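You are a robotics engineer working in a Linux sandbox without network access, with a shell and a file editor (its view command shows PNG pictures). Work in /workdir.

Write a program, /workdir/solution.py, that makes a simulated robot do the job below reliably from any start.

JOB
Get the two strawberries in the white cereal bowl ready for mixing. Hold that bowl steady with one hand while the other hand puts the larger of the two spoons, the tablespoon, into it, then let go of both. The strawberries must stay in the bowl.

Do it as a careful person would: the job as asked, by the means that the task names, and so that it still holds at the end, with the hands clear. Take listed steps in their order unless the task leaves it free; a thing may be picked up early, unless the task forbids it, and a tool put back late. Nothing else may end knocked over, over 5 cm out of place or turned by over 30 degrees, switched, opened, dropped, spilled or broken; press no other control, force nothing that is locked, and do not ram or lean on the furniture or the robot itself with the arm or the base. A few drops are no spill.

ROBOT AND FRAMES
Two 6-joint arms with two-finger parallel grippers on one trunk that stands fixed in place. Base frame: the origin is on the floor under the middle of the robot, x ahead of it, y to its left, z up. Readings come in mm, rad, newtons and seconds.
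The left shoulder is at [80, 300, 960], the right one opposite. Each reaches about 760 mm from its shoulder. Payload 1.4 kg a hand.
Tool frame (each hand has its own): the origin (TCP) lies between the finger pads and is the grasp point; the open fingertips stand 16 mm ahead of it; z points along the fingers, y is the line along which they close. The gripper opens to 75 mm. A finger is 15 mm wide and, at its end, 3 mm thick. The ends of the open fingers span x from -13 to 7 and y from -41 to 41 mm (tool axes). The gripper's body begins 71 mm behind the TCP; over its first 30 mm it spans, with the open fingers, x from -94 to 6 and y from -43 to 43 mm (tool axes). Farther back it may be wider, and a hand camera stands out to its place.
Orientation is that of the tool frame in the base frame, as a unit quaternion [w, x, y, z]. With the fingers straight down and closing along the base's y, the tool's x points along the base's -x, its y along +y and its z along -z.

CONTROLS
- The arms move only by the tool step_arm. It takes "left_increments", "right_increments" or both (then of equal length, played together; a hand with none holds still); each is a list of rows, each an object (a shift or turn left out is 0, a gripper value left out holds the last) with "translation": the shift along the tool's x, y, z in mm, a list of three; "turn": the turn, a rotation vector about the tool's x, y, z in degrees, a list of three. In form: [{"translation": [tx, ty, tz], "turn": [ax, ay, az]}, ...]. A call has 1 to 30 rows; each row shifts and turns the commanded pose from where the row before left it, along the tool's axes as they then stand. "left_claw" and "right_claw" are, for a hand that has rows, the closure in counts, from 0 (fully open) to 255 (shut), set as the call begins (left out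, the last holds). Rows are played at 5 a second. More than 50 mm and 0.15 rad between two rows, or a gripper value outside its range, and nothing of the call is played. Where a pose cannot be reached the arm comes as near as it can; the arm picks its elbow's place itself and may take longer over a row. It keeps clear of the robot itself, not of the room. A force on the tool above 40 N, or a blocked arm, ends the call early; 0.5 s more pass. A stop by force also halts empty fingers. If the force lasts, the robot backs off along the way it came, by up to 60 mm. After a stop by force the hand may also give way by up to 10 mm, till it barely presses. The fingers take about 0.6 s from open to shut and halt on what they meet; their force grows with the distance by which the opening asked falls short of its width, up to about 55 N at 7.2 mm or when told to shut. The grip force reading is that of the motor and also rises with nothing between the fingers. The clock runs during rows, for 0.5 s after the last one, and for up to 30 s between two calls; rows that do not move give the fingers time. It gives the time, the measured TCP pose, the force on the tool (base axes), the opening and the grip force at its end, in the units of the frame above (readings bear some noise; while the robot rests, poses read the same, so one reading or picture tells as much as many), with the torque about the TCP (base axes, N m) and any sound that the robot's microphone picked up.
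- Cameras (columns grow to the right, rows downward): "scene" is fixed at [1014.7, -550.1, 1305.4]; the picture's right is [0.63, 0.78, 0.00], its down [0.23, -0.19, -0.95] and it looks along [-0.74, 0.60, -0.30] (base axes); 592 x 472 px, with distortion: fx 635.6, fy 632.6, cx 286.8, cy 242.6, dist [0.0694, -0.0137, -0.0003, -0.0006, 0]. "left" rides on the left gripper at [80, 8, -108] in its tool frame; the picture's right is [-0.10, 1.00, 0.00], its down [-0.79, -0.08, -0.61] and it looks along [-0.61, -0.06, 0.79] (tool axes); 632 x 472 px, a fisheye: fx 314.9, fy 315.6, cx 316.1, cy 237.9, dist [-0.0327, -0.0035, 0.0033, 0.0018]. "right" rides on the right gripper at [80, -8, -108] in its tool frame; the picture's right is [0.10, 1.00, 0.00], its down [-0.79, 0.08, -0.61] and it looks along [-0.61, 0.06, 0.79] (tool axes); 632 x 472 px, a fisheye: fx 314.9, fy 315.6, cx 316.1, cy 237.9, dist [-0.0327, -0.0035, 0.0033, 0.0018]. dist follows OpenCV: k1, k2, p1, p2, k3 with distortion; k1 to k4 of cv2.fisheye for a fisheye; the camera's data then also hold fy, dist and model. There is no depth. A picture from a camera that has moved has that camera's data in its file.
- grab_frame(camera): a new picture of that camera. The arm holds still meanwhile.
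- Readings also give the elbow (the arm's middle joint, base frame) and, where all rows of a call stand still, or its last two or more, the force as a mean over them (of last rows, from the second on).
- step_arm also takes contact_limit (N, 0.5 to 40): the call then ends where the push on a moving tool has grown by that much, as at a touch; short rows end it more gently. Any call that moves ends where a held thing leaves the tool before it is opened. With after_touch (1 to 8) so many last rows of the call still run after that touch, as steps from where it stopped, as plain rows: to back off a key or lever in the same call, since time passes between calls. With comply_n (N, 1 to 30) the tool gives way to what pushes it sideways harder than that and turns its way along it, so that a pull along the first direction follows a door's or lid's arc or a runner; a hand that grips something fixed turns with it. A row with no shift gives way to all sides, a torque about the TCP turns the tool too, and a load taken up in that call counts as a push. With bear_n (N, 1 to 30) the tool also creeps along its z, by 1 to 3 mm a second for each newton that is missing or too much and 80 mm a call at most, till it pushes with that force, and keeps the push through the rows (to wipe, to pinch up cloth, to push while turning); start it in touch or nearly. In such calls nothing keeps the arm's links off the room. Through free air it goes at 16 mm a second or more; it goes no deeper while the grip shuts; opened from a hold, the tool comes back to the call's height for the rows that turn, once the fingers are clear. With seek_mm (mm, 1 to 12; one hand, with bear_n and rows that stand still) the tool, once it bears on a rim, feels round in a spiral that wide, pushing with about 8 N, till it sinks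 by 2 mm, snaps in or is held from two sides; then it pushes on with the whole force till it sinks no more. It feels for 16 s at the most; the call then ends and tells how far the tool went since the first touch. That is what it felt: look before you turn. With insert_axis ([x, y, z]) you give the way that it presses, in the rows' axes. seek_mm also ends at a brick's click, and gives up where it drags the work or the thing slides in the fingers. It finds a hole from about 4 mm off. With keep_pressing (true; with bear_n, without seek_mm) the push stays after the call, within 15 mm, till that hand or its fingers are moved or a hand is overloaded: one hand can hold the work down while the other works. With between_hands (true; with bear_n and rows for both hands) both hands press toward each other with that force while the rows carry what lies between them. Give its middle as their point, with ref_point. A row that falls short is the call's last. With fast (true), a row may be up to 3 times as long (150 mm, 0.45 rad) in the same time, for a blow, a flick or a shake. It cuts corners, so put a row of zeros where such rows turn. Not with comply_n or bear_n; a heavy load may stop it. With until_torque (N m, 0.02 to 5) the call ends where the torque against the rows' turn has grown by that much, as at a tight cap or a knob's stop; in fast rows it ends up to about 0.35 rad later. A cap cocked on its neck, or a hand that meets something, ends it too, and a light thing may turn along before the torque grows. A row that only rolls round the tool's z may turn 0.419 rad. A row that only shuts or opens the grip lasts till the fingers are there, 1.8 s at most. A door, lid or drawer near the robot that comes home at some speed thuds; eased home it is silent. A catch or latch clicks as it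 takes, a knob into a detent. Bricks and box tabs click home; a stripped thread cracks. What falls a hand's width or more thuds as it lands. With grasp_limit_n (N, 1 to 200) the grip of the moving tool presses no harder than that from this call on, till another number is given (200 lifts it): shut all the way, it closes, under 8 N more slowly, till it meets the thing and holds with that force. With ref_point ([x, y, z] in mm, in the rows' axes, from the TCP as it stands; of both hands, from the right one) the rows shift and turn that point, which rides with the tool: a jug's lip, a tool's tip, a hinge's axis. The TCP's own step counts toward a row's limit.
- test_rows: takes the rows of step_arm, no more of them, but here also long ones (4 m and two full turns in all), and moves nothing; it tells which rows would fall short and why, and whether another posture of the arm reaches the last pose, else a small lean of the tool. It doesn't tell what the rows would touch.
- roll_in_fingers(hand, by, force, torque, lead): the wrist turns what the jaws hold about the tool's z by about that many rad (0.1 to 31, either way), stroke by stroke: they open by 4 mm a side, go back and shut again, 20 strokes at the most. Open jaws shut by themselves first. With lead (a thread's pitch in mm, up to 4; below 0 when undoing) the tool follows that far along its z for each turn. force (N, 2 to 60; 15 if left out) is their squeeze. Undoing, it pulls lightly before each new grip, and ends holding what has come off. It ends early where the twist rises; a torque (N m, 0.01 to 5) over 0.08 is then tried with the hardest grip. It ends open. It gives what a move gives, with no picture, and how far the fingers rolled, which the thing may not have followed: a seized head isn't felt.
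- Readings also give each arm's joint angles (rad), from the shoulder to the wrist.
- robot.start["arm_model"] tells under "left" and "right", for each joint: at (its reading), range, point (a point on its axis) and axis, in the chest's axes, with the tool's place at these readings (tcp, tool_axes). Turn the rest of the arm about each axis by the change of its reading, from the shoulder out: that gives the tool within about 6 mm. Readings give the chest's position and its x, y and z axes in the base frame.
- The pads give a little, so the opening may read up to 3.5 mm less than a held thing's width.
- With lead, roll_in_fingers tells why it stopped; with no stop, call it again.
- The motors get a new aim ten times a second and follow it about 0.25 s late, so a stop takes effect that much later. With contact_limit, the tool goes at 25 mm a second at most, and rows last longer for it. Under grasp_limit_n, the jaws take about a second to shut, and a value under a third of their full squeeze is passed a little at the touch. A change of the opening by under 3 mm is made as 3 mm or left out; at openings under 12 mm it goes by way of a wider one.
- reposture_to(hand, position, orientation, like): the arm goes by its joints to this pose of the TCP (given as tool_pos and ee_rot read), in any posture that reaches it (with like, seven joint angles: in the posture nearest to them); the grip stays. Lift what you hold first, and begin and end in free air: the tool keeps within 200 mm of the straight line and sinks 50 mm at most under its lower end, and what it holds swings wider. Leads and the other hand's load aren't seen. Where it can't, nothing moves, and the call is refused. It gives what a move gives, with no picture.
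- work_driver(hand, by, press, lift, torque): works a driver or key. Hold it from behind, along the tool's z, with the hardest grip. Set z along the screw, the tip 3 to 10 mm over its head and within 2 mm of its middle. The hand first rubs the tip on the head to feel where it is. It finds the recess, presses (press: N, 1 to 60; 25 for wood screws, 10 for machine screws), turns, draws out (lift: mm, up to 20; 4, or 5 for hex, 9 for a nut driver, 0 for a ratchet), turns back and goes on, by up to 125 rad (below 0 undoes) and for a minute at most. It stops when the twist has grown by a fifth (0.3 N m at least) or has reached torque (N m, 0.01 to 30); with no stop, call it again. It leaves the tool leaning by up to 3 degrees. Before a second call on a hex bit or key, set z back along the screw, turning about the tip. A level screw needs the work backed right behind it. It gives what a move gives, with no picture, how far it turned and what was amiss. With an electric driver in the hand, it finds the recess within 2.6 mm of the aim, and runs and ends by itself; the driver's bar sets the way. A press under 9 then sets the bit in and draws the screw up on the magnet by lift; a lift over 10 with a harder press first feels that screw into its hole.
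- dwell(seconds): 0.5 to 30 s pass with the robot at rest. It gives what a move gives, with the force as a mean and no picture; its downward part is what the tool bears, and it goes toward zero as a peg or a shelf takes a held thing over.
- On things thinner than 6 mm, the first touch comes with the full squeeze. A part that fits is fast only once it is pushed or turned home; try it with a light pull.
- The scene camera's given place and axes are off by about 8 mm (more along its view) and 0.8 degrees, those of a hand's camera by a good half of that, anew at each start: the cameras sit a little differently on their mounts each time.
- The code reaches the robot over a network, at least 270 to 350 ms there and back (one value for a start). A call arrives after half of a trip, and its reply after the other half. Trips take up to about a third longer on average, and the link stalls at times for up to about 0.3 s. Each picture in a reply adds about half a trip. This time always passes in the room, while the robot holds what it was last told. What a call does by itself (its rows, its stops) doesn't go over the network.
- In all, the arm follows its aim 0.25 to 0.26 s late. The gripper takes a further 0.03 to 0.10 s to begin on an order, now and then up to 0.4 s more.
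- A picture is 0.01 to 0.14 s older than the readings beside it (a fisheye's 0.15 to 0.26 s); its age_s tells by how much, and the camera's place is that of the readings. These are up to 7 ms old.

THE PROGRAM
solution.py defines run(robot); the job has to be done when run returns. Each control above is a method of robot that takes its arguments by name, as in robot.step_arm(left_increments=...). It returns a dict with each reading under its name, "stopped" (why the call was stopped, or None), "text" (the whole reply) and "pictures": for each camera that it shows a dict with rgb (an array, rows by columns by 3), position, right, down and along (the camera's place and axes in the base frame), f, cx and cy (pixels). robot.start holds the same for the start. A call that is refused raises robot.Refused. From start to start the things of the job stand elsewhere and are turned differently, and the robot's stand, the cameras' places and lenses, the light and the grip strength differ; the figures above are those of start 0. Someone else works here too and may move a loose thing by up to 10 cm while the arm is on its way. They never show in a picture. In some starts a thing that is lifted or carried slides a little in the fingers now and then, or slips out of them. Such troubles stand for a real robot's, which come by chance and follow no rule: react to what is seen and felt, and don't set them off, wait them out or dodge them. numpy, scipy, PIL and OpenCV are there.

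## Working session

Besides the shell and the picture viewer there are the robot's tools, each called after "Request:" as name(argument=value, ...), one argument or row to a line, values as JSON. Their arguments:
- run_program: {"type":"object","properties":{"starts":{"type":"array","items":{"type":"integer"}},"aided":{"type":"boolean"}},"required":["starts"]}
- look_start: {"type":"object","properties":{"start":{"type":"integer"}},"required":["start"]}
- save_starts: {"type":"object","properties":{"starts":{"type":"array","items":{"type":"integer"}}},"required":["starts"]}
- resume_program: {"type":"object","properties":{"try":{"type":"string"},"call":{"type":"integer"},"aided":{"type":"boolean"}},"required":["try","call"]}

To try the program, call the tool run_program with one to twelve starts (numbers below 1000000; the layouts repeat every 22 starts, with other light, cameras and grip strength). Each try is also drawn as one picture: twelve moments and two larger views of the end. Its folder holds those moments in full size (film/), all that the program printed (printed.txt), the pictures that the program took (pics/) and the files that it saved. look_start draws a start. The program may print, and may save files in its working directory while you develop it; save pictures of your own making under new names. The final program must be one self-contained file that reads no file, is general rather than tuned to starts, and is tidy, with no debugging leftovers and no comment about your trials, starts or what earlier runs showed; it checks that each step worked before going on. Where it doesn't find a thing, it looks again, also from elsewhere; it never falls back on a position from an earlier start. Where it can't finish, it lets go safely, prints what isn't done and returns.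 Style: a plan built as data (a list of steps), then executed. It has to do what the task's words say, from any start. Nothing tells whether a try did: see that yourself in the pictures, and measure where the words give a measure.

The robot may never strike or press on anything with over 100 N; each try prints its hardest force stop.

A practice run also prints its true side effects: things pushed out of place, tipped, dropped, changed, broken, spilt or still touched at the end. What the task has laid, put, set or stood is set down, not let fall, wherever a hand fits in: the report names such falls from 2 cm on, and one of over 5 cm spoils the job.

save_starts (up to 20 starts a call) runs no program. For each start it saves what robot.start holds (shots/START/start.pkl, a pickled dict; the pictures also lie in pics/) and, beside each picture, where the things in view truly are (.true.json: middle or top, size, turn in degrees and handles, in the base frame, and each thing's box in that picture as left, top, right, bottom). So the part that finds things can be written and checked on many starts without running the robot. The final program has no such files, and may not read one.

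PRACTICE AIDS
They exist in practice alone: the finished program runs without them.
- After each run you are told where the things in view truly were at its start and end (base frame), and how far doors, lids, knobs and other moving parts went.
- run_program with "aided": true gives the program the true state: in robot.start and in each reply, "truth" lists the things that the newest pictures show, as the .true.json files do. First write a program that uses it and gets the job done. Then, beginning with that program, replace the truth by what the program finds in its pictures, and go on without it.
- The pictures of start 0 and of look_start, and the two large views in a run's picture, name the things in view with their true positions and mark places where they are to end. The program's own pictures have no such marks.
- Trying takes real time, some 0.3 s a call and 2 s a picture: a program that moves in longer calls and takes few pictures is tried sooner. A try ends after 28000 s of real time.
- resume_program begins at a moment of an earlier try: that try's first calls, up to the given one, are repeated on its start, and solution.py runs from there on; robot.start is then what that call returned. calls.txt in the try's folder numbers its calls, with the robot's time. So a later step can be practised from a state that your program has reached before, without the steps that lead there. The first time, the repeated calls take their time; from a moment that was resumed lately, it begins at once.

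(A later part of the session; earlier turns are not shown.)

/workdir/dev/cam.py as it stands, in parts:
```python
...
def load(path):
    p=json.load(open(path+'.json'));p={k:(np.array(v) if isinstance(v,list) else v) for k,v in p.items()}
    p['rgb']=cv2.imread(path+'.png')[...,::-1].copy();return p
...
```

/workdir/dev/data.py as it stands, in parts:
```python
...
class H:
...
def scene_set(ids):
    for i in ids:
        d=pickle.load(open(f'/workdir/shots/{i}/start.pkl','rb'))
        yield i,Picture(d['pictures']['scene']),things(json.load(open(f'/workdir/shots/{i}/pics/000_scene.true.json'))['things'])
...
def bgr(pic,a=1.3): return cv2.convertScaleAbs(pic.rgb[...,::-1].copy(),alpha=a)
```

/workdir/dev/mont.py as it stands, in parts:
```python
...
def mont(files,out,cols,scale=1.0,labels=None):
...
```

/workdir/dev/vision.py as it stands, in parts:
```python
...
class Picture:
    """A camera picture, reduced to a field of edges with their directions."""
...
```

View /workdir/dev/m0.png

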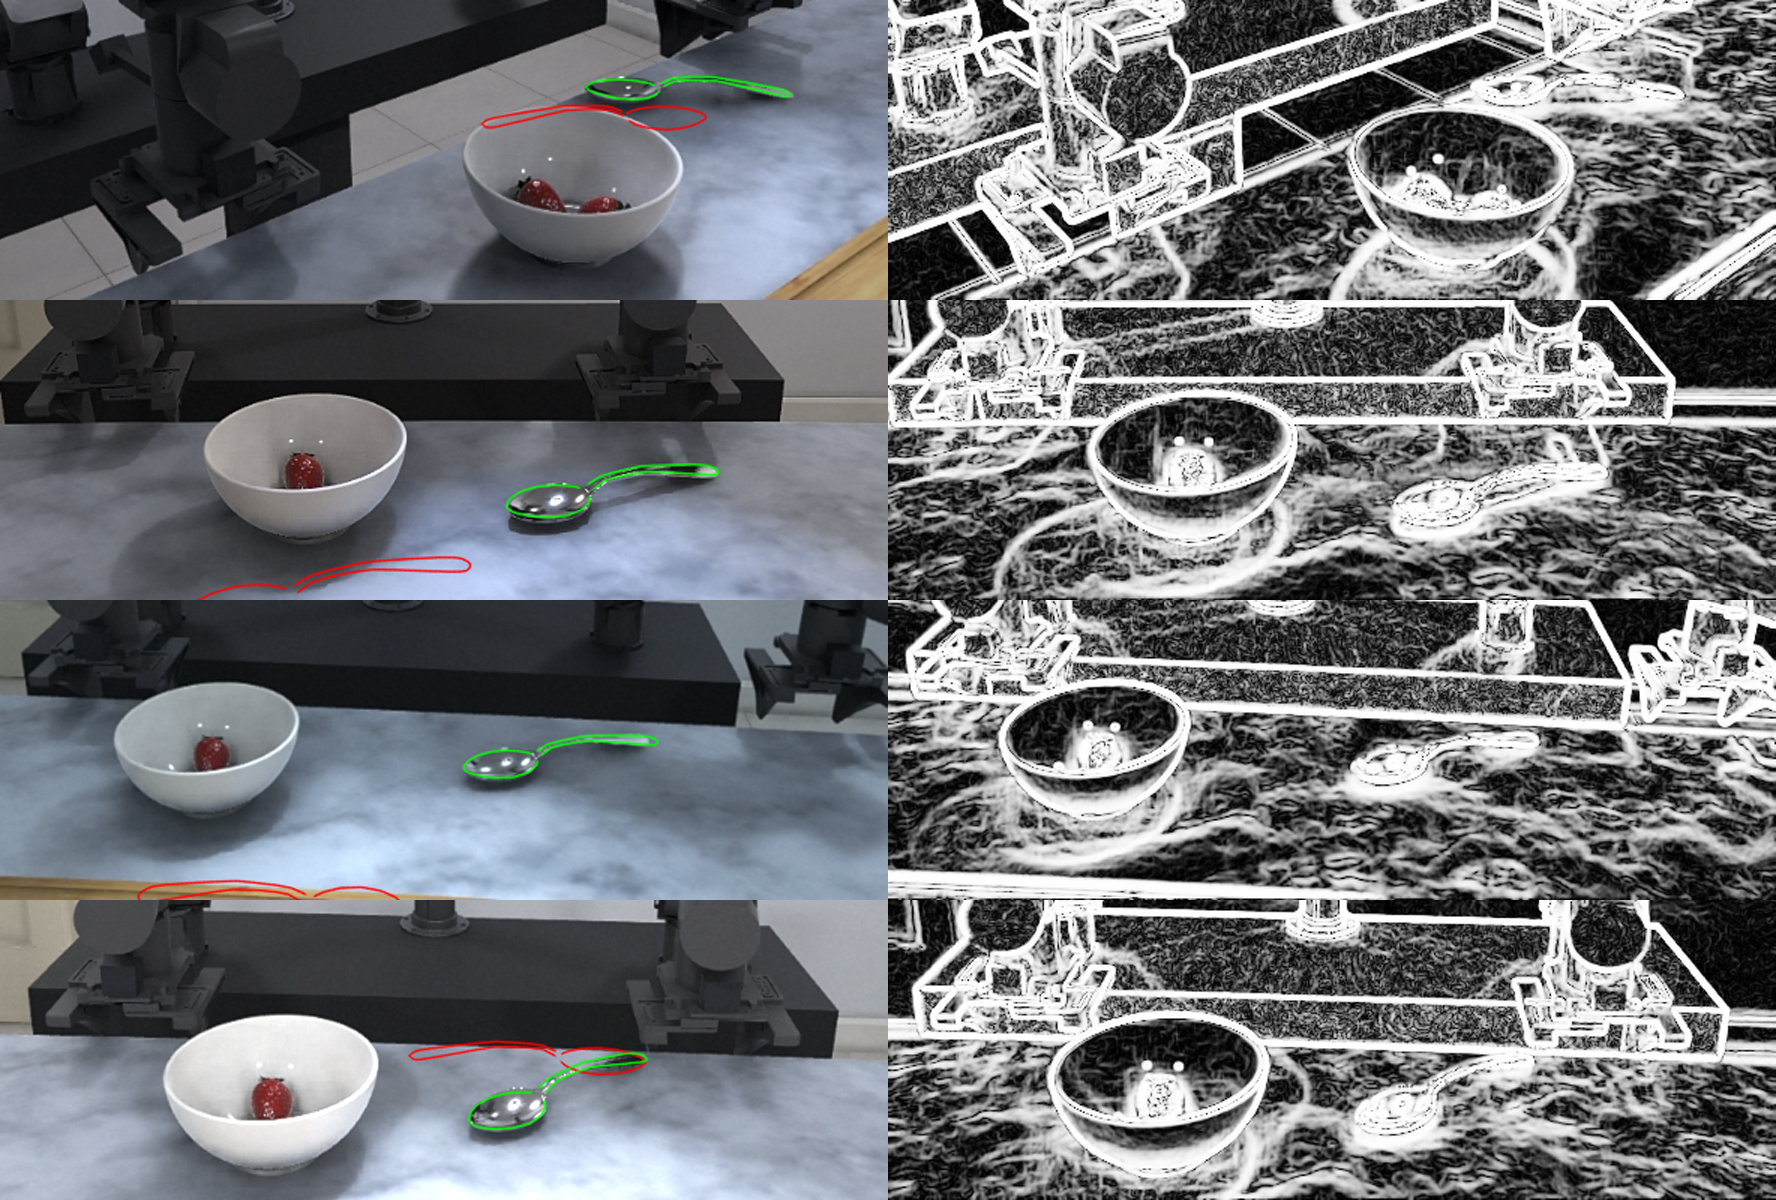

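```bash
cd /workdir/dev && ls && cat core.py
```

```text
aided1.py
cam.py
core.py
data.py
kin.py
m0.png
m1.png
m2.png
mont.py
reach.py
showlog.py
t_scene.py
v_scene.py
vision.py
import itertools

import cv2
import numpy as np
from scipy.spatial.transform import Rotation

COUNTER = 900.0                 # height of the worktop, mm
RIM_RADIUS, RIM_HEIGHT = 73.0, 68.0
WALL_LEAN = 13.0                # the bowl's wall just under the rim, degrees from upright

# The tablespoon as it lies: distance from its middle toward the head, half width, height of its edge.
SPOON = np.array([(-97.5, 0, 2), (-95, 5.5, 2.3), (-90, 8.5, 3), (-80, 8.7, 5.5), (-60, 7.5, 10.5),
                  (-40, 5.7, 15.5), (-25, 4.5, 19), (-10, 3.7, 20), (5, 3.3, 20.3), (15, 3.3, 19.5),
                  (25, 4, 15), (30, 7, 11.5), (35, 13, 11), (45, 19, 11), (60, 22, 11.5),
                  (75, 19.5, 12.5), (87, 13.5, 13.5), (95, 6, 14), (97.5, 0, 14)])

# The hand apart from its fingers, as balls in the tool frame: x, y, z, radius.
HAND_BALLS = np.array([(x, y, -85, 18) for x in (-80, -45, -8) for y in (-38, 0, 38)]
                      + [(90, 0, -122, 24), (45, 0, -132, 10), (-44, 0, -130, 45), (-75, 0, -170, 55)], float)
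DOWN = np.diag([-1.0, 1, -1, 1])  # fingers down, closing along y


def shift(x=0.0, y=0.0, z=0.0):
    pose = np.eye(4)
    pose[:3, 3] = x, y, z
    return pose


def turn(axis, degrees):
    c, s = np.cos(np.radians(degrees)), np.sin(np.radians(degrees))
    i, j = {"x": (1, 2), "y": (2, 0), "z": (0, 1)}[axis]
    pose = np.eye(4)
    pose[i, i], pose[i, j], pose[j, i], pose[j, j] = c, -s, s, c
    return pose


def apply(pose, points):
    return np.asarray(points, float) @ pose[:3, :3].T + pose[:3, 3]


def rotation_between(a, b):
    return Rotation.from_matrix(a[:3, :3].T @ b[:3, :3]).as_rotvec()


def heading_of(pose):
    return np.degrees(np.arctan2(pose[1, 0], pose[0, 0]))


def wrap(degrees):
    return (degrees + 180) % 360 - 180


class Trouble(Exception):
    """A step did not work out."""


class Hand:
    """One arm: its kinematics, and moves to poses given in the base frame."""

    def __init__(self, robot, side):
        self.robot, self.side, self.reading = robot, side, robot.start
        self.aim = self.pose
        model = robot.start["arm_model"][side]
        point = np.array(model["point"]) + robot.start["chest position"]
        tcp, axes = np.array(model["tcp"]) + robot.start["chest position"], np.array(model["tool_axes"])
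        roll_offset = axes @ (point[6] - tcp)
        self.wrist = np.array([roll_offset[0], 0, axes[2] @ (point[5] - tcp)])
        self.base = np.array([point[0, 0], point[0, 1], point[1, 2]])
        self.shoulder = np.linalg.norm(point[1, :2] - point[0, :2])
        self.upper, self.fore = np.linalg.norm(point[3] - point[1]), np.linalg.norm(point[4] - point[3])
        self.link = np.linalg.norm(apply(self.pose, self.wrist) - point[4])
        self.limits = np.diff(model["range"])[4:, 0] / 2

    @property
    def pose(self):
        w, x, y, z = self.reading[self.side + "_ee_rot"]
        pose = shift(*self.reading[self.side + "_tool_pos"])
        pose[:3, :3] = Rotation.from_quat([x, y, z, w]).as_matrix()
        return pose

    @property
    def width(self):
        return self.reading[self.side + "_grip_width"]

    def posture(self, pose):
        """The arm's swing and the wrist's pitch, side bend and roll (rad) at this pose."""
        wrist = apply(pose, self.wrist) - self.base
        swing = np.arctan2(wrist[1], wrist[0])
        m = turn("z", -np.degrees(swing)) @ pose @ DOWN
        return np.array([swing, np.arctan2(m[0, 2], m[2, 2]), -np.arcsin(np.clip(m[1, 2], -1, 1)),
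                         np.arctan2(m[1, 0], m[1, 1])])

    def slack(self, pose):
        """How far inside the arm's range a pose lies, in mm (a degree at a joint counts as 3 mm)."""
        _, pitch, side, roll = self.posture(pose)
        wrist = apply(pose, self.wrist) - self.base
        out = np.hypot(wrist[0], wrist[1]) - self.shoulder + self.link * np.sin(pitch)
        up = wrist[2] + self.link * np.cos(pitch)
        span = np.hypot(out, up)
        dip = np.arccos(np.clip((span ** 2 + self.fore ** 2 - self.upper ** 2) / (2 * span * self.fore), -1, 1))
        bend = np.pi + pitch - (np.arctan2(out, up) + dip) - 0.24
        joints = 3 * np.degrees(self.limits - np.abs([bend, side, roll])).min()
        return min(joints, self.upper + self.fore - span, span - 170, out - 60)

    def play(self, poses, **options):
        """Lead the tool through these poses, one row each. Returns whether it got to the end."""
        for first in range(0, len(poses), 30):
            rows, last = [], self.aim
            for pose in poses[first:first + 30]:
                rows.append({"translation": (last[:3, :3].T @ (pose[:3, 3] - last[:3, 3])).tolist(),
                             "turn": np.degrees(rotation_between(last, pose)).tolist()})
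                last = pose
            self.reading = self.robot.step_arm(**{self.side + "_increments": rows}, **options)
            astray = np.linalg.norm(self.pose[:3, 3] - last[:3, 3]) > 20
            print(f"   {self.side} t{self.reading['time']} n{len(rows)} pos {self.pose[:3,3]} err {np.round(self.pose[:3,3]-last[:3,3],1)} {np.degrees(rotation_between(last,self.pose)).round(1)} F {self.reading[self.side+'_ft_force']} w {self.width} gf {self.reading[self.side+'_finger_force']} {self.reading['stopped'] or ''} {options or ''}")  # DEBUG
            if self.reading["stopped"] or astray:
                self.aim = self.pose
                return False
            self.aim = last
        return True

    def move(self, pose, step=20.0, **options):
        """Go in a straight line, `step` mm a row."""
        start, spin = self.aim, rotation_between(self.aim, pose)
        way = pose[:3, 3] - start[:3, 3]
        count = int(max(1, np.ceil(np.linalg.norm(way) / step), np.ceil(np.linalg.norm(spin) / (0.005 * step))))
        poses = []
        for part in np.arange(1, count + 1) / count:
            poses.append(shift(*(start[:3, 3] + part * way)))
            poses[-1][:3, :3] = start[:3, :3] @ Rotation.from_rotvec(part * spin).as_matrix()
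        return self.play(poses, **options)

    def route(self, start, goal, step=25.0):
        """A straight way for the TCP on which the wrist's joints turn evenly."""
        a, b = self.posture(start), self.posture(goal)
        way = goal[:3, 3] - start[:3, 3]
        count = int(max(1, np.ceil(np.linalg.norm(way) / step), np.ceil(np.abs(b - a).sum() / min(0.13, 0.006 * step))))
        poses = []
        for part in np.arange(1, count + 1) / count:
            swing, pitch, side, roll = np.degrees(a + part * (b - a))
            poses.append(shift(*(start[:3, 3] + part * way)) @ turn("z", swing) @ turn("y", pitch)
                         @ turn("x", side) @ turn("z", roll) @ DOWN)
        return poses

    def travel(self, goal, step=25.0):
        return self.play(self.route(self.aim, goal, step))

    def settle(self, pose, within=1.5, tries=4):
        """Correct for the joints' give till the readings show this pose."""
        for _ in range(tries):
            miss = pose[:3, 3] - self.pose[:3, 3]
            if np.linalg.norm(miss) < within:
                break
            self.move(shift(*miss) @ self.aim, 8)

    def touch_down(self, pose, early=8.0, late=14.0):
        """Sink onto a pose till something is felt; a stop well above it is friction, at first."""
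        for _ in range(3):
            if self.move(shift(z=-late) @ pose, 4, contact_limit=7) or self.pose[2, 3] < pose[2, 3] + early:
                break

    def fingers(self, opening, force=200):
        claw = int(round(255 * (1 - opening / 75)))
        self.play([self.aim] * (6 if opening == 0 else 3), **{self.side + "_claw": claw}, grasp_limit_n=force)
```

```bash
cd /workdir/dev && cat aided1.py && cat vision.py && cat data.py && cat t_scene.py && cat v_scene.py && cat showlog.py
```

```text
import pickle
def truth(r):
    T={}
    for t in r['truth']: T.setdefault(t['name'],[]).append(t)
    return T
def lean_grasp(beta,s=-52):
    return shift(s,0,16*np.cos(np.radians(beta))+7*np.sin(np.radians(beta)))@turn('y',-beta)@DOWN
def laid(b,psi,pitch=20,s=-26):
    return shift(b[0],b[1],COUNTER)@turn('z',psi)@shift(-RIM_RADIUS,0,RIM_HEIGHT)@turn('y',pitch)@shift(-s,0,-np.interp(s,SPOON[:,0],SPOON[:,2])+1.5)
FORCE=200
def run(robot):
    L,R=Hand(robot,'left'),Hand(robot,'right');log=[]
    T=truth(robot.start);edge=[v for k,v in T.items() if 'cupboard door' in k][0][0]['centre'][0]-85
    def snap(c,tag):
        r=robot.grab_frame(camera=c);log.append((tag,c,r,L.pose,R.pose));T.update(truth(r))
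        t=T['tablespoon'][0];b=T['dessert bowl'][0]
        print('#',tag,c,L.reading['time'],'spoon',t['centre'],t['yaw'],t['tilt'],t['foot_top_z'],'inhand',apply(np.linalg.inv(L.pose),t['centre']).round(1),'w',L.width,'bowl',b['centre'],b['yaw'],b['tilt'],[t['centre'] for t in T.get('strawberry',[])])
    def spoon():
        t=T['tablespoon'][0];return shift(*t['centre'][:2],COUNTER)@turn('z',t['yaw'])
    def held():
        if L.width<4: print('# LOST');raise Trouble()
    try:
        for h in(L,R):
            if h.aim[2,3]<1000: h.move(shift(z=1010-h.aim[2,3])@h.aim)
        for _ in range(6):
          try:
            snap('scene','find');S=spoon();b=T['dessert bowl'][0]['centre']
            goal=shift(edge+125,max(b[1]+330,220),COUNTER)@turn('z',-10)
            if np.linalg.norm((S-goal)[:2,3])<25 and abs(wrap(heading_of(S)+10))<35: break
            best=None
            for flip,beta,gam in itertools.product((0,180),range(-30,31,5),range(-20,21,10)):
                G=shift(-8,0,18)@turn('x',gam)@turn('y',-beta)@turn('z',flip)@DOWN
                if min(L.slack(S@G),L.slack(shift(z=60)@S@G))<8: continue
                for hd in range(-180,180,10):
                    D=goal@turn('z',hd)
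                    c=abs(hd)+abs(beta)*.5+3*abs(gam)
                    if (best is None or c<best[0]) and min(L.slack(D@G),L.slack(shift(z=60)@D@G))>8: best=(c,G,D,flip,beta,gam,hd)
            _,G,D=best[:3];print('# stage',best[3:])
            L.travel(shift(z=60)@S@G);snap('left','hover')
            if np.linalg.norm((spoon()-S)[:2,3])>5: continue
            L.move(shift(z=25)@S@G,left_claw=120);snap('left','near')
            if np.linalg.norm((spoon()-S)[:2,3])>5: continue
            L.touch_down(S@G);snap('left','at');L.fingers(0,FORCE)
            L.move(shift(z=35)@S@G,10);snap('left','lifted');held()
            L.travel(shift(z=35)@D@G,15);snap('left','carried');held();L.touch_down(D@G);snap('scene','down');L.fingers(50)
            L.move(shift(z=70)@D@G);snap('left','left it')
          except Trouble:
            L.move(shift(z=50)@L.aim,left_claw=0)
        b=T['dessert bowl'][0]['centre'];best=None
        for az,lean,flip in itertools.product(range(-180,-89,5),range(-40,41,5),(0,180)):
            H=shift(b[0],b[1],COUNTER)@turn('z',az)@shift(RIM_RADIUS,0,RIM_HEIGHT)@turn('y',WALL_LEAN)@turn('x',lean)@turn('z',90+flip)@DOWN@shift(z=-2)
            c=abs(az+135)+2*abs(lean)
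            if min(R.slack(H),R.slack(H@shift(z=-60)))>8 and(best is None or c<best[0]):best=(c,H,az,lean,flip)
        H=best[1];print('# hold',best[2:])
        R.travel(H@shift(z=-60));snap('right','hover');R.move(H@shift(z=-30),right_claw=120);snap('right','near');R.move(H,8);R.settle(H);snap('right','at');R.fingers(0,12);snap('right','held');snap('scene','held')
        S=spoon();best=None
        for beta,psi,pitch,s in itertools.product(range(44,69,3),range(-75,-34,5),(20,17,14),(-26,)):
            G=lean_grasp(beta);P=laid(b,psi,pitch,s)
            c=abs(psi+65)*.3+abs(beta-45)*.5+(20-pitch)*2
            if L.slack(P@G)>10 and(best is None or c<best[0]):best=(c,G,P,beta,psi,pitch,s)
        _,G,P,beta,psi,pitch,s=best;print('# place',best[3:],L.slack(S@G))
        L.travel(shift(z=70)@S@G);snap('left','hover2');L.move(shift(z=25)@S@G,left_claw=120);snap('left','near2')
        L.touch_down(S@G);snap('left','at2')
        L.fingers(0,FORCE);snap('left','gripped')
        L.move(shift(z=25)@S@G,10);snap('left','lifted1');held()
        A=shift(z=45)@laid(b,psi,0,s)
        W=A@shift(-150)
        L.travel(W@G,15);snap('left','lifted2');snap('scene','lifted2');snap('right','lifted2');held()
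        L.travel(A@G,15);snap('left','above');snap('right','above');snap('scene','above');held()
        L.move(shift(z=15)@P@G,10);snap('left','low');snap('right','low');snap('scene','low');held()
        L.touch_down(P@G,8,6);snap('left','in');snap('right','in');snap('scene','in')
        L.fingers(40);snap('right','released');snap('scene','released')
        L.move(shift(z=50)@L.aim@shift(z=-30),10);snap('left','away')
        R.fingers(40);R.move(H@shift(z=-60),10);snap('right','away');snap('scene','end')
    except Trouble: pass
    finally:
        pickle.dump(log,open('log.pkl','wb'))


# ---------------------------------------------------------------- seeing

def resample(curve, count):
    run = np.r_[0, np.cumsum(np.linalg.norm(np.diff(curve, axis=0), axis=1))]
    return np.stack([np.interp(np.linspace(0, run[-1], count), run, column) for column in curve.T], 1)


def circle(radius, height, count):
    angle = np.linspace(0, 2 * np.pi, count)
    return np.stack([radius * np.cos(angle), radius * np.sin(angle), np.full(count, height)], 1)


def varied(pose, offsets):
    """Copies of a pose, each shifted (mm) and turned (degrees) in its own axes by a row of six offsets."""
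    change = np.tile(np.eye(4), (len(offsets), 1, 1))
    change[:, :3, 3] = offsets[:, :3]
    change[:, :3, :3] = Rotation.from_rotvec(offsets[:, 3:], degrees=True).as_matrix()
    return pose @ change


class Picture:
    """A camera picture, reduced to a field of edges with their directions."""

    def __init__(self, data, hand=None):
        self.data, self.eye = data, np.array(data["position"], float)
        self.axes = np.array([data["right"], data["down"], data["along"]], float)
        self.rgb = np.asarray(data["rgb"], np.float32)
        self.clear = self.open_view(hand)
        light = np.log(self.rgb + 12)
        field, energy = 0, 0
        for layer, blur, weight in ((light.mean(2), 0.8, 1.0), (light[..., 2] - light[..., 0], 1.5, 2.0)):
            layer = weight * cv2.GaussianBlur(layer, (0, 0), blur)
            slope = cv2.Sobel(layer, -1, 1, 0) + 1j * cv2.Sobel(layer, -1, 0, 1)
            field, energy = field - slope ** 2, energy + np.abs(slope) ** 2
        floor = 5 * np.percentile(energy[self.clear > 0], 40) + 0.004
        field = field / (energy + floor) * self.clear
        self.field = np.dstack([field.real, field.imag, np.abs(field), self.clear]).astype(np.float32)
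        self.blurred = {}

    def open_view(self, hand):
        """1 where the picture shows the room, 0 on the camera's own hand and outside the lens."""
        clear = np.ones(self.rgb.shape[:2], np.uint8)
        if hand is not None:
            gap = hand.width / 2
            finger = np.array([(7, gap, 16), (-8, gap + 3, 16), (7, gap + 14, -25), (7, gap + 28, -58),
                               (7, gap, -75), (-60, gap, -65)])
            body = np.array([(x, y, z) for x, z in ((-94, -68), (6, -68), (6, -130)) for y in (-52, 52)])
            for part in (finger, finger * (1, -1, 1), body):
                cv2.fillConvexPoly(clear, cv2.convexHull(self.project(apply(hand.pose, part)).astype(np.int32)), 0)
            rows, columns = np.indices(clear.shape)
            clear[np.hypot(columns - self.data["cx"], rows - self.data["cy"]) > 1.06 * self.data["f"]] = 0
            clear = cv2.erode(clear, cv2.getStructuringElement(cv2.MORPH_ELLIPSE, (21, 21)))
        return clear.astype(np.float32)

    def project(self, points):
        """Pixels of points given in the base frame."""
        x, y, z = np.moveaxis((points - self.eye.astype(points.dtype)) @ self.axes.T.astype(points.dtype), -1, 0)
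        k = [float(value) for value in self.data["dist"]]
        if self.data["model"] == "fisheye":
            across = np.hypot(x, y) + 1e-6
            angle = np.arctan2(across, z)
            a2 = angle * angle
            gain = angle * (1 + a2 * (k[0] + a2 * (k[1] + a2 * (k[2] + a2 * k[3])))) / across
        else:
            z = np.maximum(z, 1)
            r2 = np.minimum((x * x + y * y) / (z * z), 1)
            gain = (1 + r2 * (k[0] + r2 * (k[1] + r2 * k[4]))) / z
        return np.stack([self.data["cx"] + self.data["f"] * gain * x,
                         self.data["cy"] + self.data["fy"] * gain * y], -1)

    def blur_for(self, place, mm):
        """The blur in pixels that so many mm make at this place."""
        return mm * self.data["f"] / np.linalg.norm(place - self.eye)

    def trace(self, poses, curve, blur):
        """For each pose and piece of a curve: the edge along it, any edge there, and whether it is in view."""
        blur = max(0.5, round(2 * blur) / 2)
        if blur not in self.blurred:
            self.blurred[blur] = cv2.GaussianBlur(self.field, (0, 0), blur)
        poses = poses.astype(np.float32)
        pixels = self.project(curve.astype(np.float32) @ poses[:, :3, :3].transpose(0, 2, 1) + poses[:, None, :3, 3])
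        found = cv2.remap(self.blurred[blur], (pixels[:, 1:] + pixels[:, :-1]) / 2, None, cv2.INTER_LINEAR)
        du, dv = np.moveaxis(np.diff(pixels, axis=1), -1, 0)
        along = (found[..., 0] * (du * du - dv * dv) + found[..., 1] * 2 * du * dv) / (du * du + dv * dv + 1e-3)
        return along, found[..., 2], found[..., 3]


def refine(match, picture, pose, spread, doubt=0.0):
    """The best match near a pose, by a shrinking random search; `doubt` is the cost of straying one `spread`."""
    random, spread = np.random.default_rng(0), np.array(spread, float)
    mean, scatter = np.zeros(6), np.diag(spread)
    for mm in (3.0, 2.5, 2.0, 2.0, 1.5, 1.5, 1.0, 1.0, 0.8, 0.8, 0.6, 0.6):
        offsets = mean + random.standard_normal((700 if spread.all() else 300, len(scatter))) @ scatter
        scores = match(picture, varied(pose, offsets), picture.blur_for(pose[:3, 3], mm))
        best = offsets[np.argsort(doubt * ((offsets / (spread + 1e-9)) ** 2).sum(1) - scores)[:25]]
        scatter = np.vstack([(best - mean) / 5, np.diag(spread) * 0.03])
        mean = best.mean(0)
    pose = varied(pose, mean[None])
    return pose[0], float(match(picture, pose, picture.blur_for(pose[0, :3, 3], 0.6))[0])


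def search(match, picture, area, headings, keep):
    """The best places on the counter within (x0, x1, y0, y1), as (pose, score), best first."""
    grid = np.mgrid[area[0]:area[1]:5, area[2]:area[3]:5].reshape(2, -1).T
    poses = np.tile(shift(z=COUNTER), (len(grid), 1, 1))
    poses[:, :2, 3] = grid
    pixels = picture.project(poses[:, :3, 3])
    poses = poses[((pixels > -30) & (pixels < np.add(picture.clear.shape[::-1], 30))).all(1)]
    if not len(poses):
        return []
    blur = picture.blur_for(poses[:, :3, 3].mean(0), 2.5)
    scores = np.array([match(picture, poses @ turn("z", heading), blur, True) for heading in headings])
    found = []
    for _ in range(keep):
        h, p = np.unravel_index(scores.argmax(), scores.shape)
        found.append(refine(match, picture, poses[p] @ turn("z", headings[h]), (4, 4, 0, 0, 0, 3)))
        scores[np.ix_(np.abs(wrap(np.subtract(headings, headings[h]))) < 25,
                      np.linalg.norm(poses[:, :2, 3] - poses[p, :2, 3], axis=1) < 25)] = -9
    return sorted(found, key=lambda item: -item[1])


def spoon_outline(first, last, margin, count):
    """Both edges of the spoon between two rows of its table, joined round the end, `margin` mm outside."""
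    side = SPOON[first:last].copy() if first == 0 else SPOON[first:last][::-1].copy()
    side[0, 0] += margin * np.sign(side[0, 0])
    side[1, 0] += 0.7 * margin * np.sign(side[0, 0])
    side[1:, 1] += margin
    return resample(np.vstack([side[::-1], side[1:] * (1, -1, 1)]), count)


OUTLINES = {coarse: [spoon_outline(0, 11, 0, count), spoon_outline(11, None, 0, count * 2 // 3),
                     spoon_outline(0, 11, 9, count // 2), spoon_outline(12, None, 9, count // 3)]
            for coarse, count in ((True, 25), (False, 73))}


def mean_seen(values, seen):
    """A mean over the pieces in view, which counts for less the fewer they are."""
    return values.sum(1) / (0.7 * seen.sum(1) + 0.3 * seen.shape[1])


def spoon_match(picture, poses, blur, coarse=False):
    """High where both handle and head are outlined by edges and lie on a plain ground."""
    handle, head, by_handle, by_head = (picture.trace(poses, curve, blur) for curve in OUTLINES[coarse])
    handle = mean_seen(handle[0] - 0.0 * handle[1], handle[2]) - 0.5 * mean_seen(by_handle[1], by_handle[2])
    head = mean_seen(head[0], head[2]) - 0.5 * mean_seen(by_head[1], by_head[2])
    return (handle + head) / 4 + np.minimum(handle, head) / 2


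def bowl_match(picture, poses, blur, coarse=False):
    """High where the rim is outlined by edges and the wall inside it is plain."""
    count = 41 if coarse else 121
    rim = picture.trace(poses, circle(RIM_RADIUS + 0.5, RIM_HEIGHT - 0.5, count), blur)
    wall = picture.trace(poses, circle(RIM_RADIUS - 16, RIM_HEIGHT, count // 2), blur)
    return mean_seen(rim[0], rim[2]) - mean_seen(wall[1], wall[2])
import glob,pickle,json,numpy as np,os
exec(open('/workdir/dev/core.py').read()+open('/workdir/dev/vision.py').read())
class H:
    def __init__(s,pose,width): s.pose,s.width=pose,width
def things(l):
    T={}
    for t in l: T.setdefault(t['name'],t)
    return T
def scene_set(ids):
    for i in ids:
        d=pickle.load(open(f'/workdir/shots/{i}/start.pkl','rb'))
        yield i,Picture(d['pictures']['scene']),things(json.load(open(f'/workdir/shots/{i}/pics/000_scene.true.json'))['things'])
def spose(t): return shift(*t['centre'][:2],COUNTER)@turn('z',t['yaw'])
def draw(pic,im,pose,curves,col):
    for c in curves:
        cv2.polylines(im,[(pic.project(apply(pose,c))*8).astype(np.int32)],False,col,1,cv2.LINE_AA,3)
def bgr(pic,a=1.3): return cv2.convertScaleAbs(pic.rgb[...,::-1].copy(),alpha=a)
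from data import *
import time,sys
for i,p,T in scene_set(range(int(sys.argv[1]),int(sys.argv[2]))):
    t0=time.time()
    B=search(bowl_match,p,(330,760,-420,200),[0],3)
    b2,sb=refine(bowl_match,p,B[0][0],(12,12,8,0,0,0))
    e0=B[0][0][:2,3]-T['dessert bowl']['centre'][:2]
    p.eye[2]-=b2[2,3]-COUNTER
    S=search(spoon_match,p,(300,700,-100,400),range(0,360,6),4)
    t=T['tablespoon'];err=[(np.r_[s[:2,3]-t['centre'][:2],wrap(heading_of(s)-t['yaw'])].round().astype(int).tolist(),round(c,2)) for s,c in S]
    ok=lambda e:np.hypot(*e[:2])<35 and abs(e[2])<12
    print(i,'bowl',e0.round(),(b2[:3,3]-[*T['dessert bowl']['centre'][:2],900]).round(),round(sb,2),round(B[1][1],2),'spoon',err[0],'' if ok(err[0][0]) else 'BAD',[c for e,c in err if not ok(e)][:1],round(time.time()-t0,1))
from data import *
from mont import mont
import sys
ims=[]
for i,p,T in scene_set(map(int,sys.argv[1].split(','))):
    B=search(bowl_match,p,(330,760,-420,200),[0],3)
    b2,sb=refine(bowl_match,p,B[0][0],(12,12,8,0,0,0));p.eye[2]-=b2[2,3]-COUNTER
    S=search(spoon_match,p,(300,700,-100,400),range(0,360,6),4)
    c=spose(T['tablespoon'])[:2,3]
    t=search(spoon_match,p,(c[0]-30,c[0]+30,c[1]-30,c[1]+30),range(int(T['tablespoon']['yaw'])-6,int(T['tablespoon']['yaw'])+7,3),1)[0]
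    im=bgr(p);f=cv2.cvtColor((p.field[...,2]*255).astype(np.uint8),cv2.COLOR_GRAY2BGR)
    draw(p,im,S[0][0],OUTLINES[False][:2],(0,0,255));draw(p,im,t[0],OUTLINES[False][:2],(0,255,0))
    print(i,round(S[0][1],2),round(t[1],2),[np.round([mean_seen(a,c)[0],mean_seen(b,c)[0]],2).tolist() for a,b,c in (p.trace(t[0][None],cv,0.5) for cv in OUTLINES[False])])
    ims+=[im[272:],f[272:]]
mont(ims,'m0.png',2,1.5)
import sys,pickle
from mont import *
L=pickle.load(open(sys.argv[1]+'/log.pkl','rb'))
sel=sys.argv[2].split(',');sc=float(sys.argv[3]);cols=int(sys.argv[4])
ims=[];lab=[]
for i,(tag,c,r,*_) in enumerate(L):
    if f'{tag}:{c}' in sel or str(i) in sel:
        im=r['pictures'][c]['rgb'][...,::-1].copy()
        if c=='scene' and len(sys.argv)>5:
            x,y=map(int,sys.argv[5].split(','));im=cv2.resize(cv2.getRectSubPix(im,(237,177),(x,y)),(632,472),interpolation=cv2.INTER_CUBIC)
        ims.append(cv2.convertScaleAbs(im,alpha=1.4));lab.append(f'{i} {tag} {c}')
mont(ims,'m0.png',cols,sc,lab)
```

```bash
cd /workdir/dev && cat mont.py && cat > v_raw.py <<'E'
from data import *
from mont import mont
import sys
ims=[];lab=[]
for i,p,T in scene_set(map(int,sys.argv[1].split(','))):
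    ims.append(bgr(p,1.2));lab.append(str(i))
mont(ims,'m0.png',3,1.0,lab)
E
python v_raw.py 0,2,4,7,11,19
```

```text
import cv2,numpy as np,sys
def mont(files,out,cols,scale=1.0,labels=None):
    ims=[]
    for i,f in enumerate(files):
        im=cv2.imread(f) if isinstance(f,str) else f
        im=cv2.resize(im,None,fx=scale,fy=scale,interpolation=cv2.INTER_AREA if scale<1 else cv2.INTER_CUBIC)
        if labels: cv2.putText(im,str(labels[i]),(5,18),0,0.6,(0,255,255),2)
        ims.append(im)
    h=max(i.shape[0] for i in ims);w=max(i.shape[1] for i in ims)
    rows=(len(ims)+cols-1)//cols
    M=np.zeros((rows*h,cols*w,3),np.uint8)
    for i,im in enumerate(ims):
        M[(i//cols)*h:(i//cols)*h+im.shape[0],(i%cols)*w:(i%cols)*w+im.shape[1]]=im
    cv2.imwrite(out,M)
```

View /workdir/dev/m0.png

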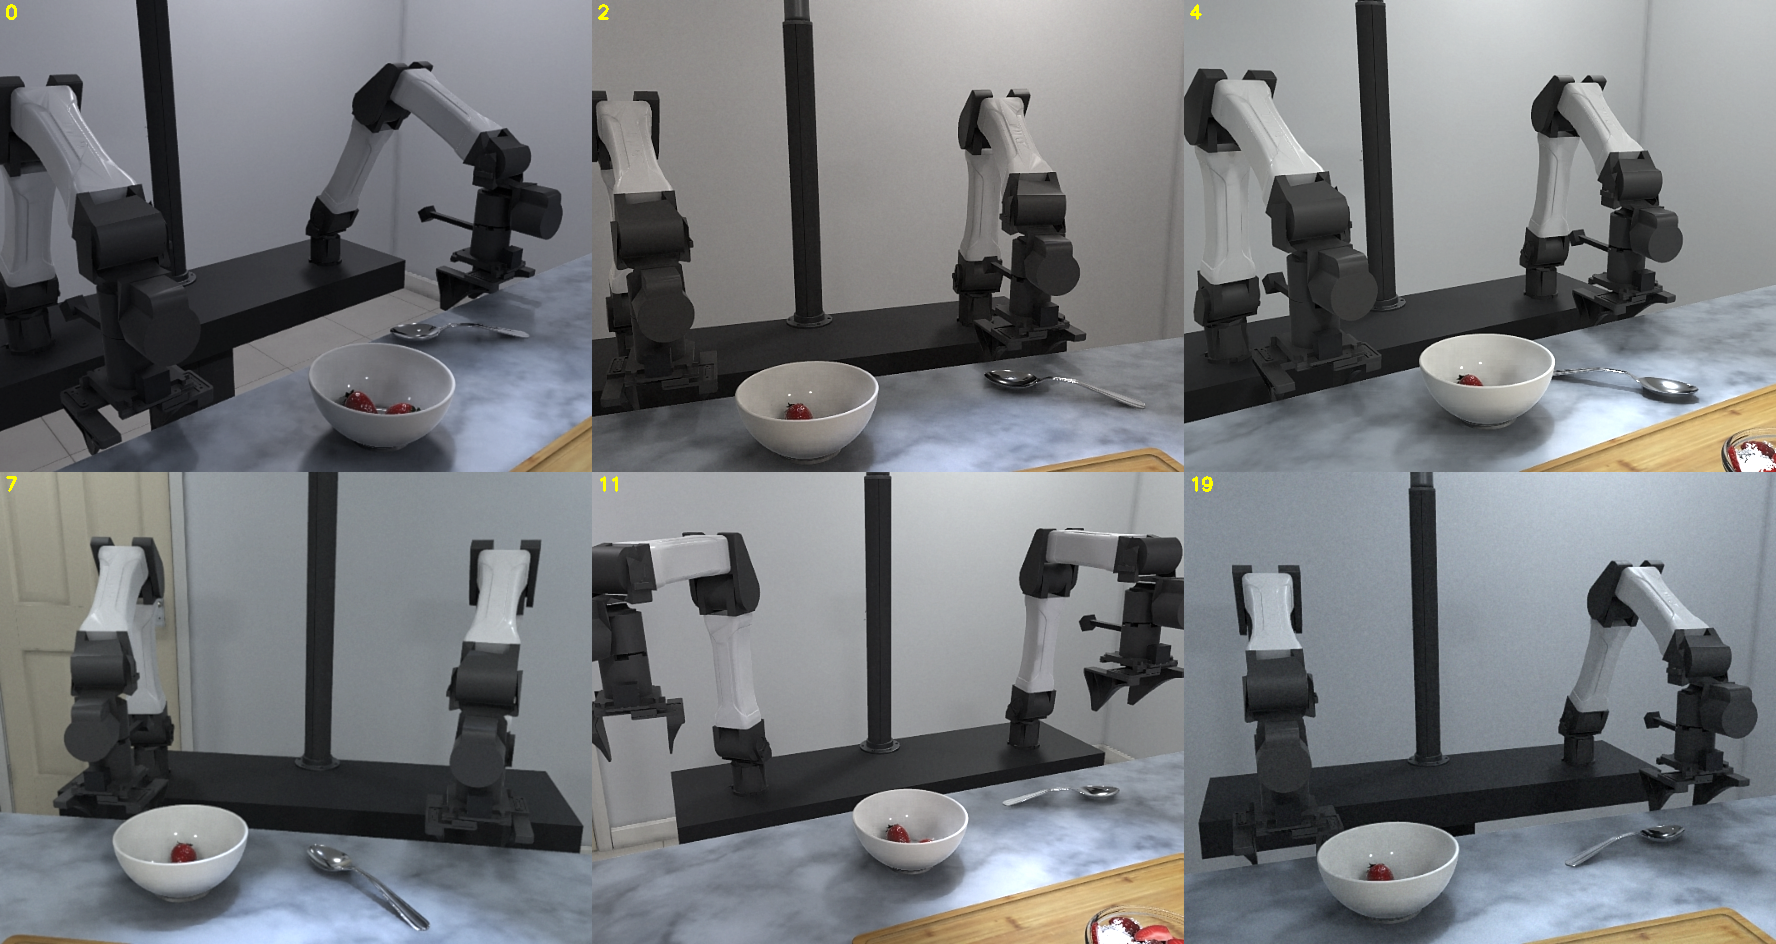

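```bash
cd /workdir/dev && cat > v_field.py <<'E'
from data import *
from mont import mont
import sys
def fld(rgb,hp,floor):
    light=np.log(rgb+12);field,energy=0,0
    for layer,blur,w in ((light.mean(2),0.8,1.0),(light[...,2]-light[...,0],1.5,1.5)):
        l=cv2.GaussianBlur(layer,(0,0),blur)
        if hp: l=l-cv2.GaussianBlur(layer,(0,0),blur*hp)
        l=l*w
        s=cv2.Sobel(l,-1,1,0)+1j*cv2.Sobel(l,-1,0,1);field=field-s**2;energy=energy+abs(s)**2
    return field/(energy+floor)
ims=[]
for i,p,T in scene_set([0,19]):
    ims.append(bgr(p,1.2)[250:])
    for hp,fl in((0,0.6),(2.5,0.2)):
        ims.append(cv2.cvtColor((abs(fld(p.rgb,hp,fl))*255).astype(np.uint8),cv2.COLOR_GRAY2BGR)[250:])
for f,tag in(('006_start0','hover'),('006_start9','hover')):
    for t,c,r,Lp,Rp in pickle.load(open(f'/workdir/runs/{f}/log.pkl','rb')):
        if t==tag and c=='left':
            p=Picture(r['pictures'][c],H(Lp,75));im=bgr(p,1.2);im[p.clear==0]=im[p.clear==0]*0.7+(0,0,50);ims.append(im)
            for hp,fl in((0,0.6),(2.5,0.2)):
                ims.append(cv2.cvtColor((abs(fld(p.rgb,hp,fl))*255).astype(np.uint8),cv2.COLOR_GRAY2BGR))
            break
a=np.vstack([np.hstack([cv2.resize(x,None,fx=600/x.shape[1],fy=600/x.shape[1]) for x in ims[k:k+3]]) for k in range(0,len(ims),3)])
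cv2.imwrite('m0.png',a)
E
python v_field.py
```

```text
(no output)
```

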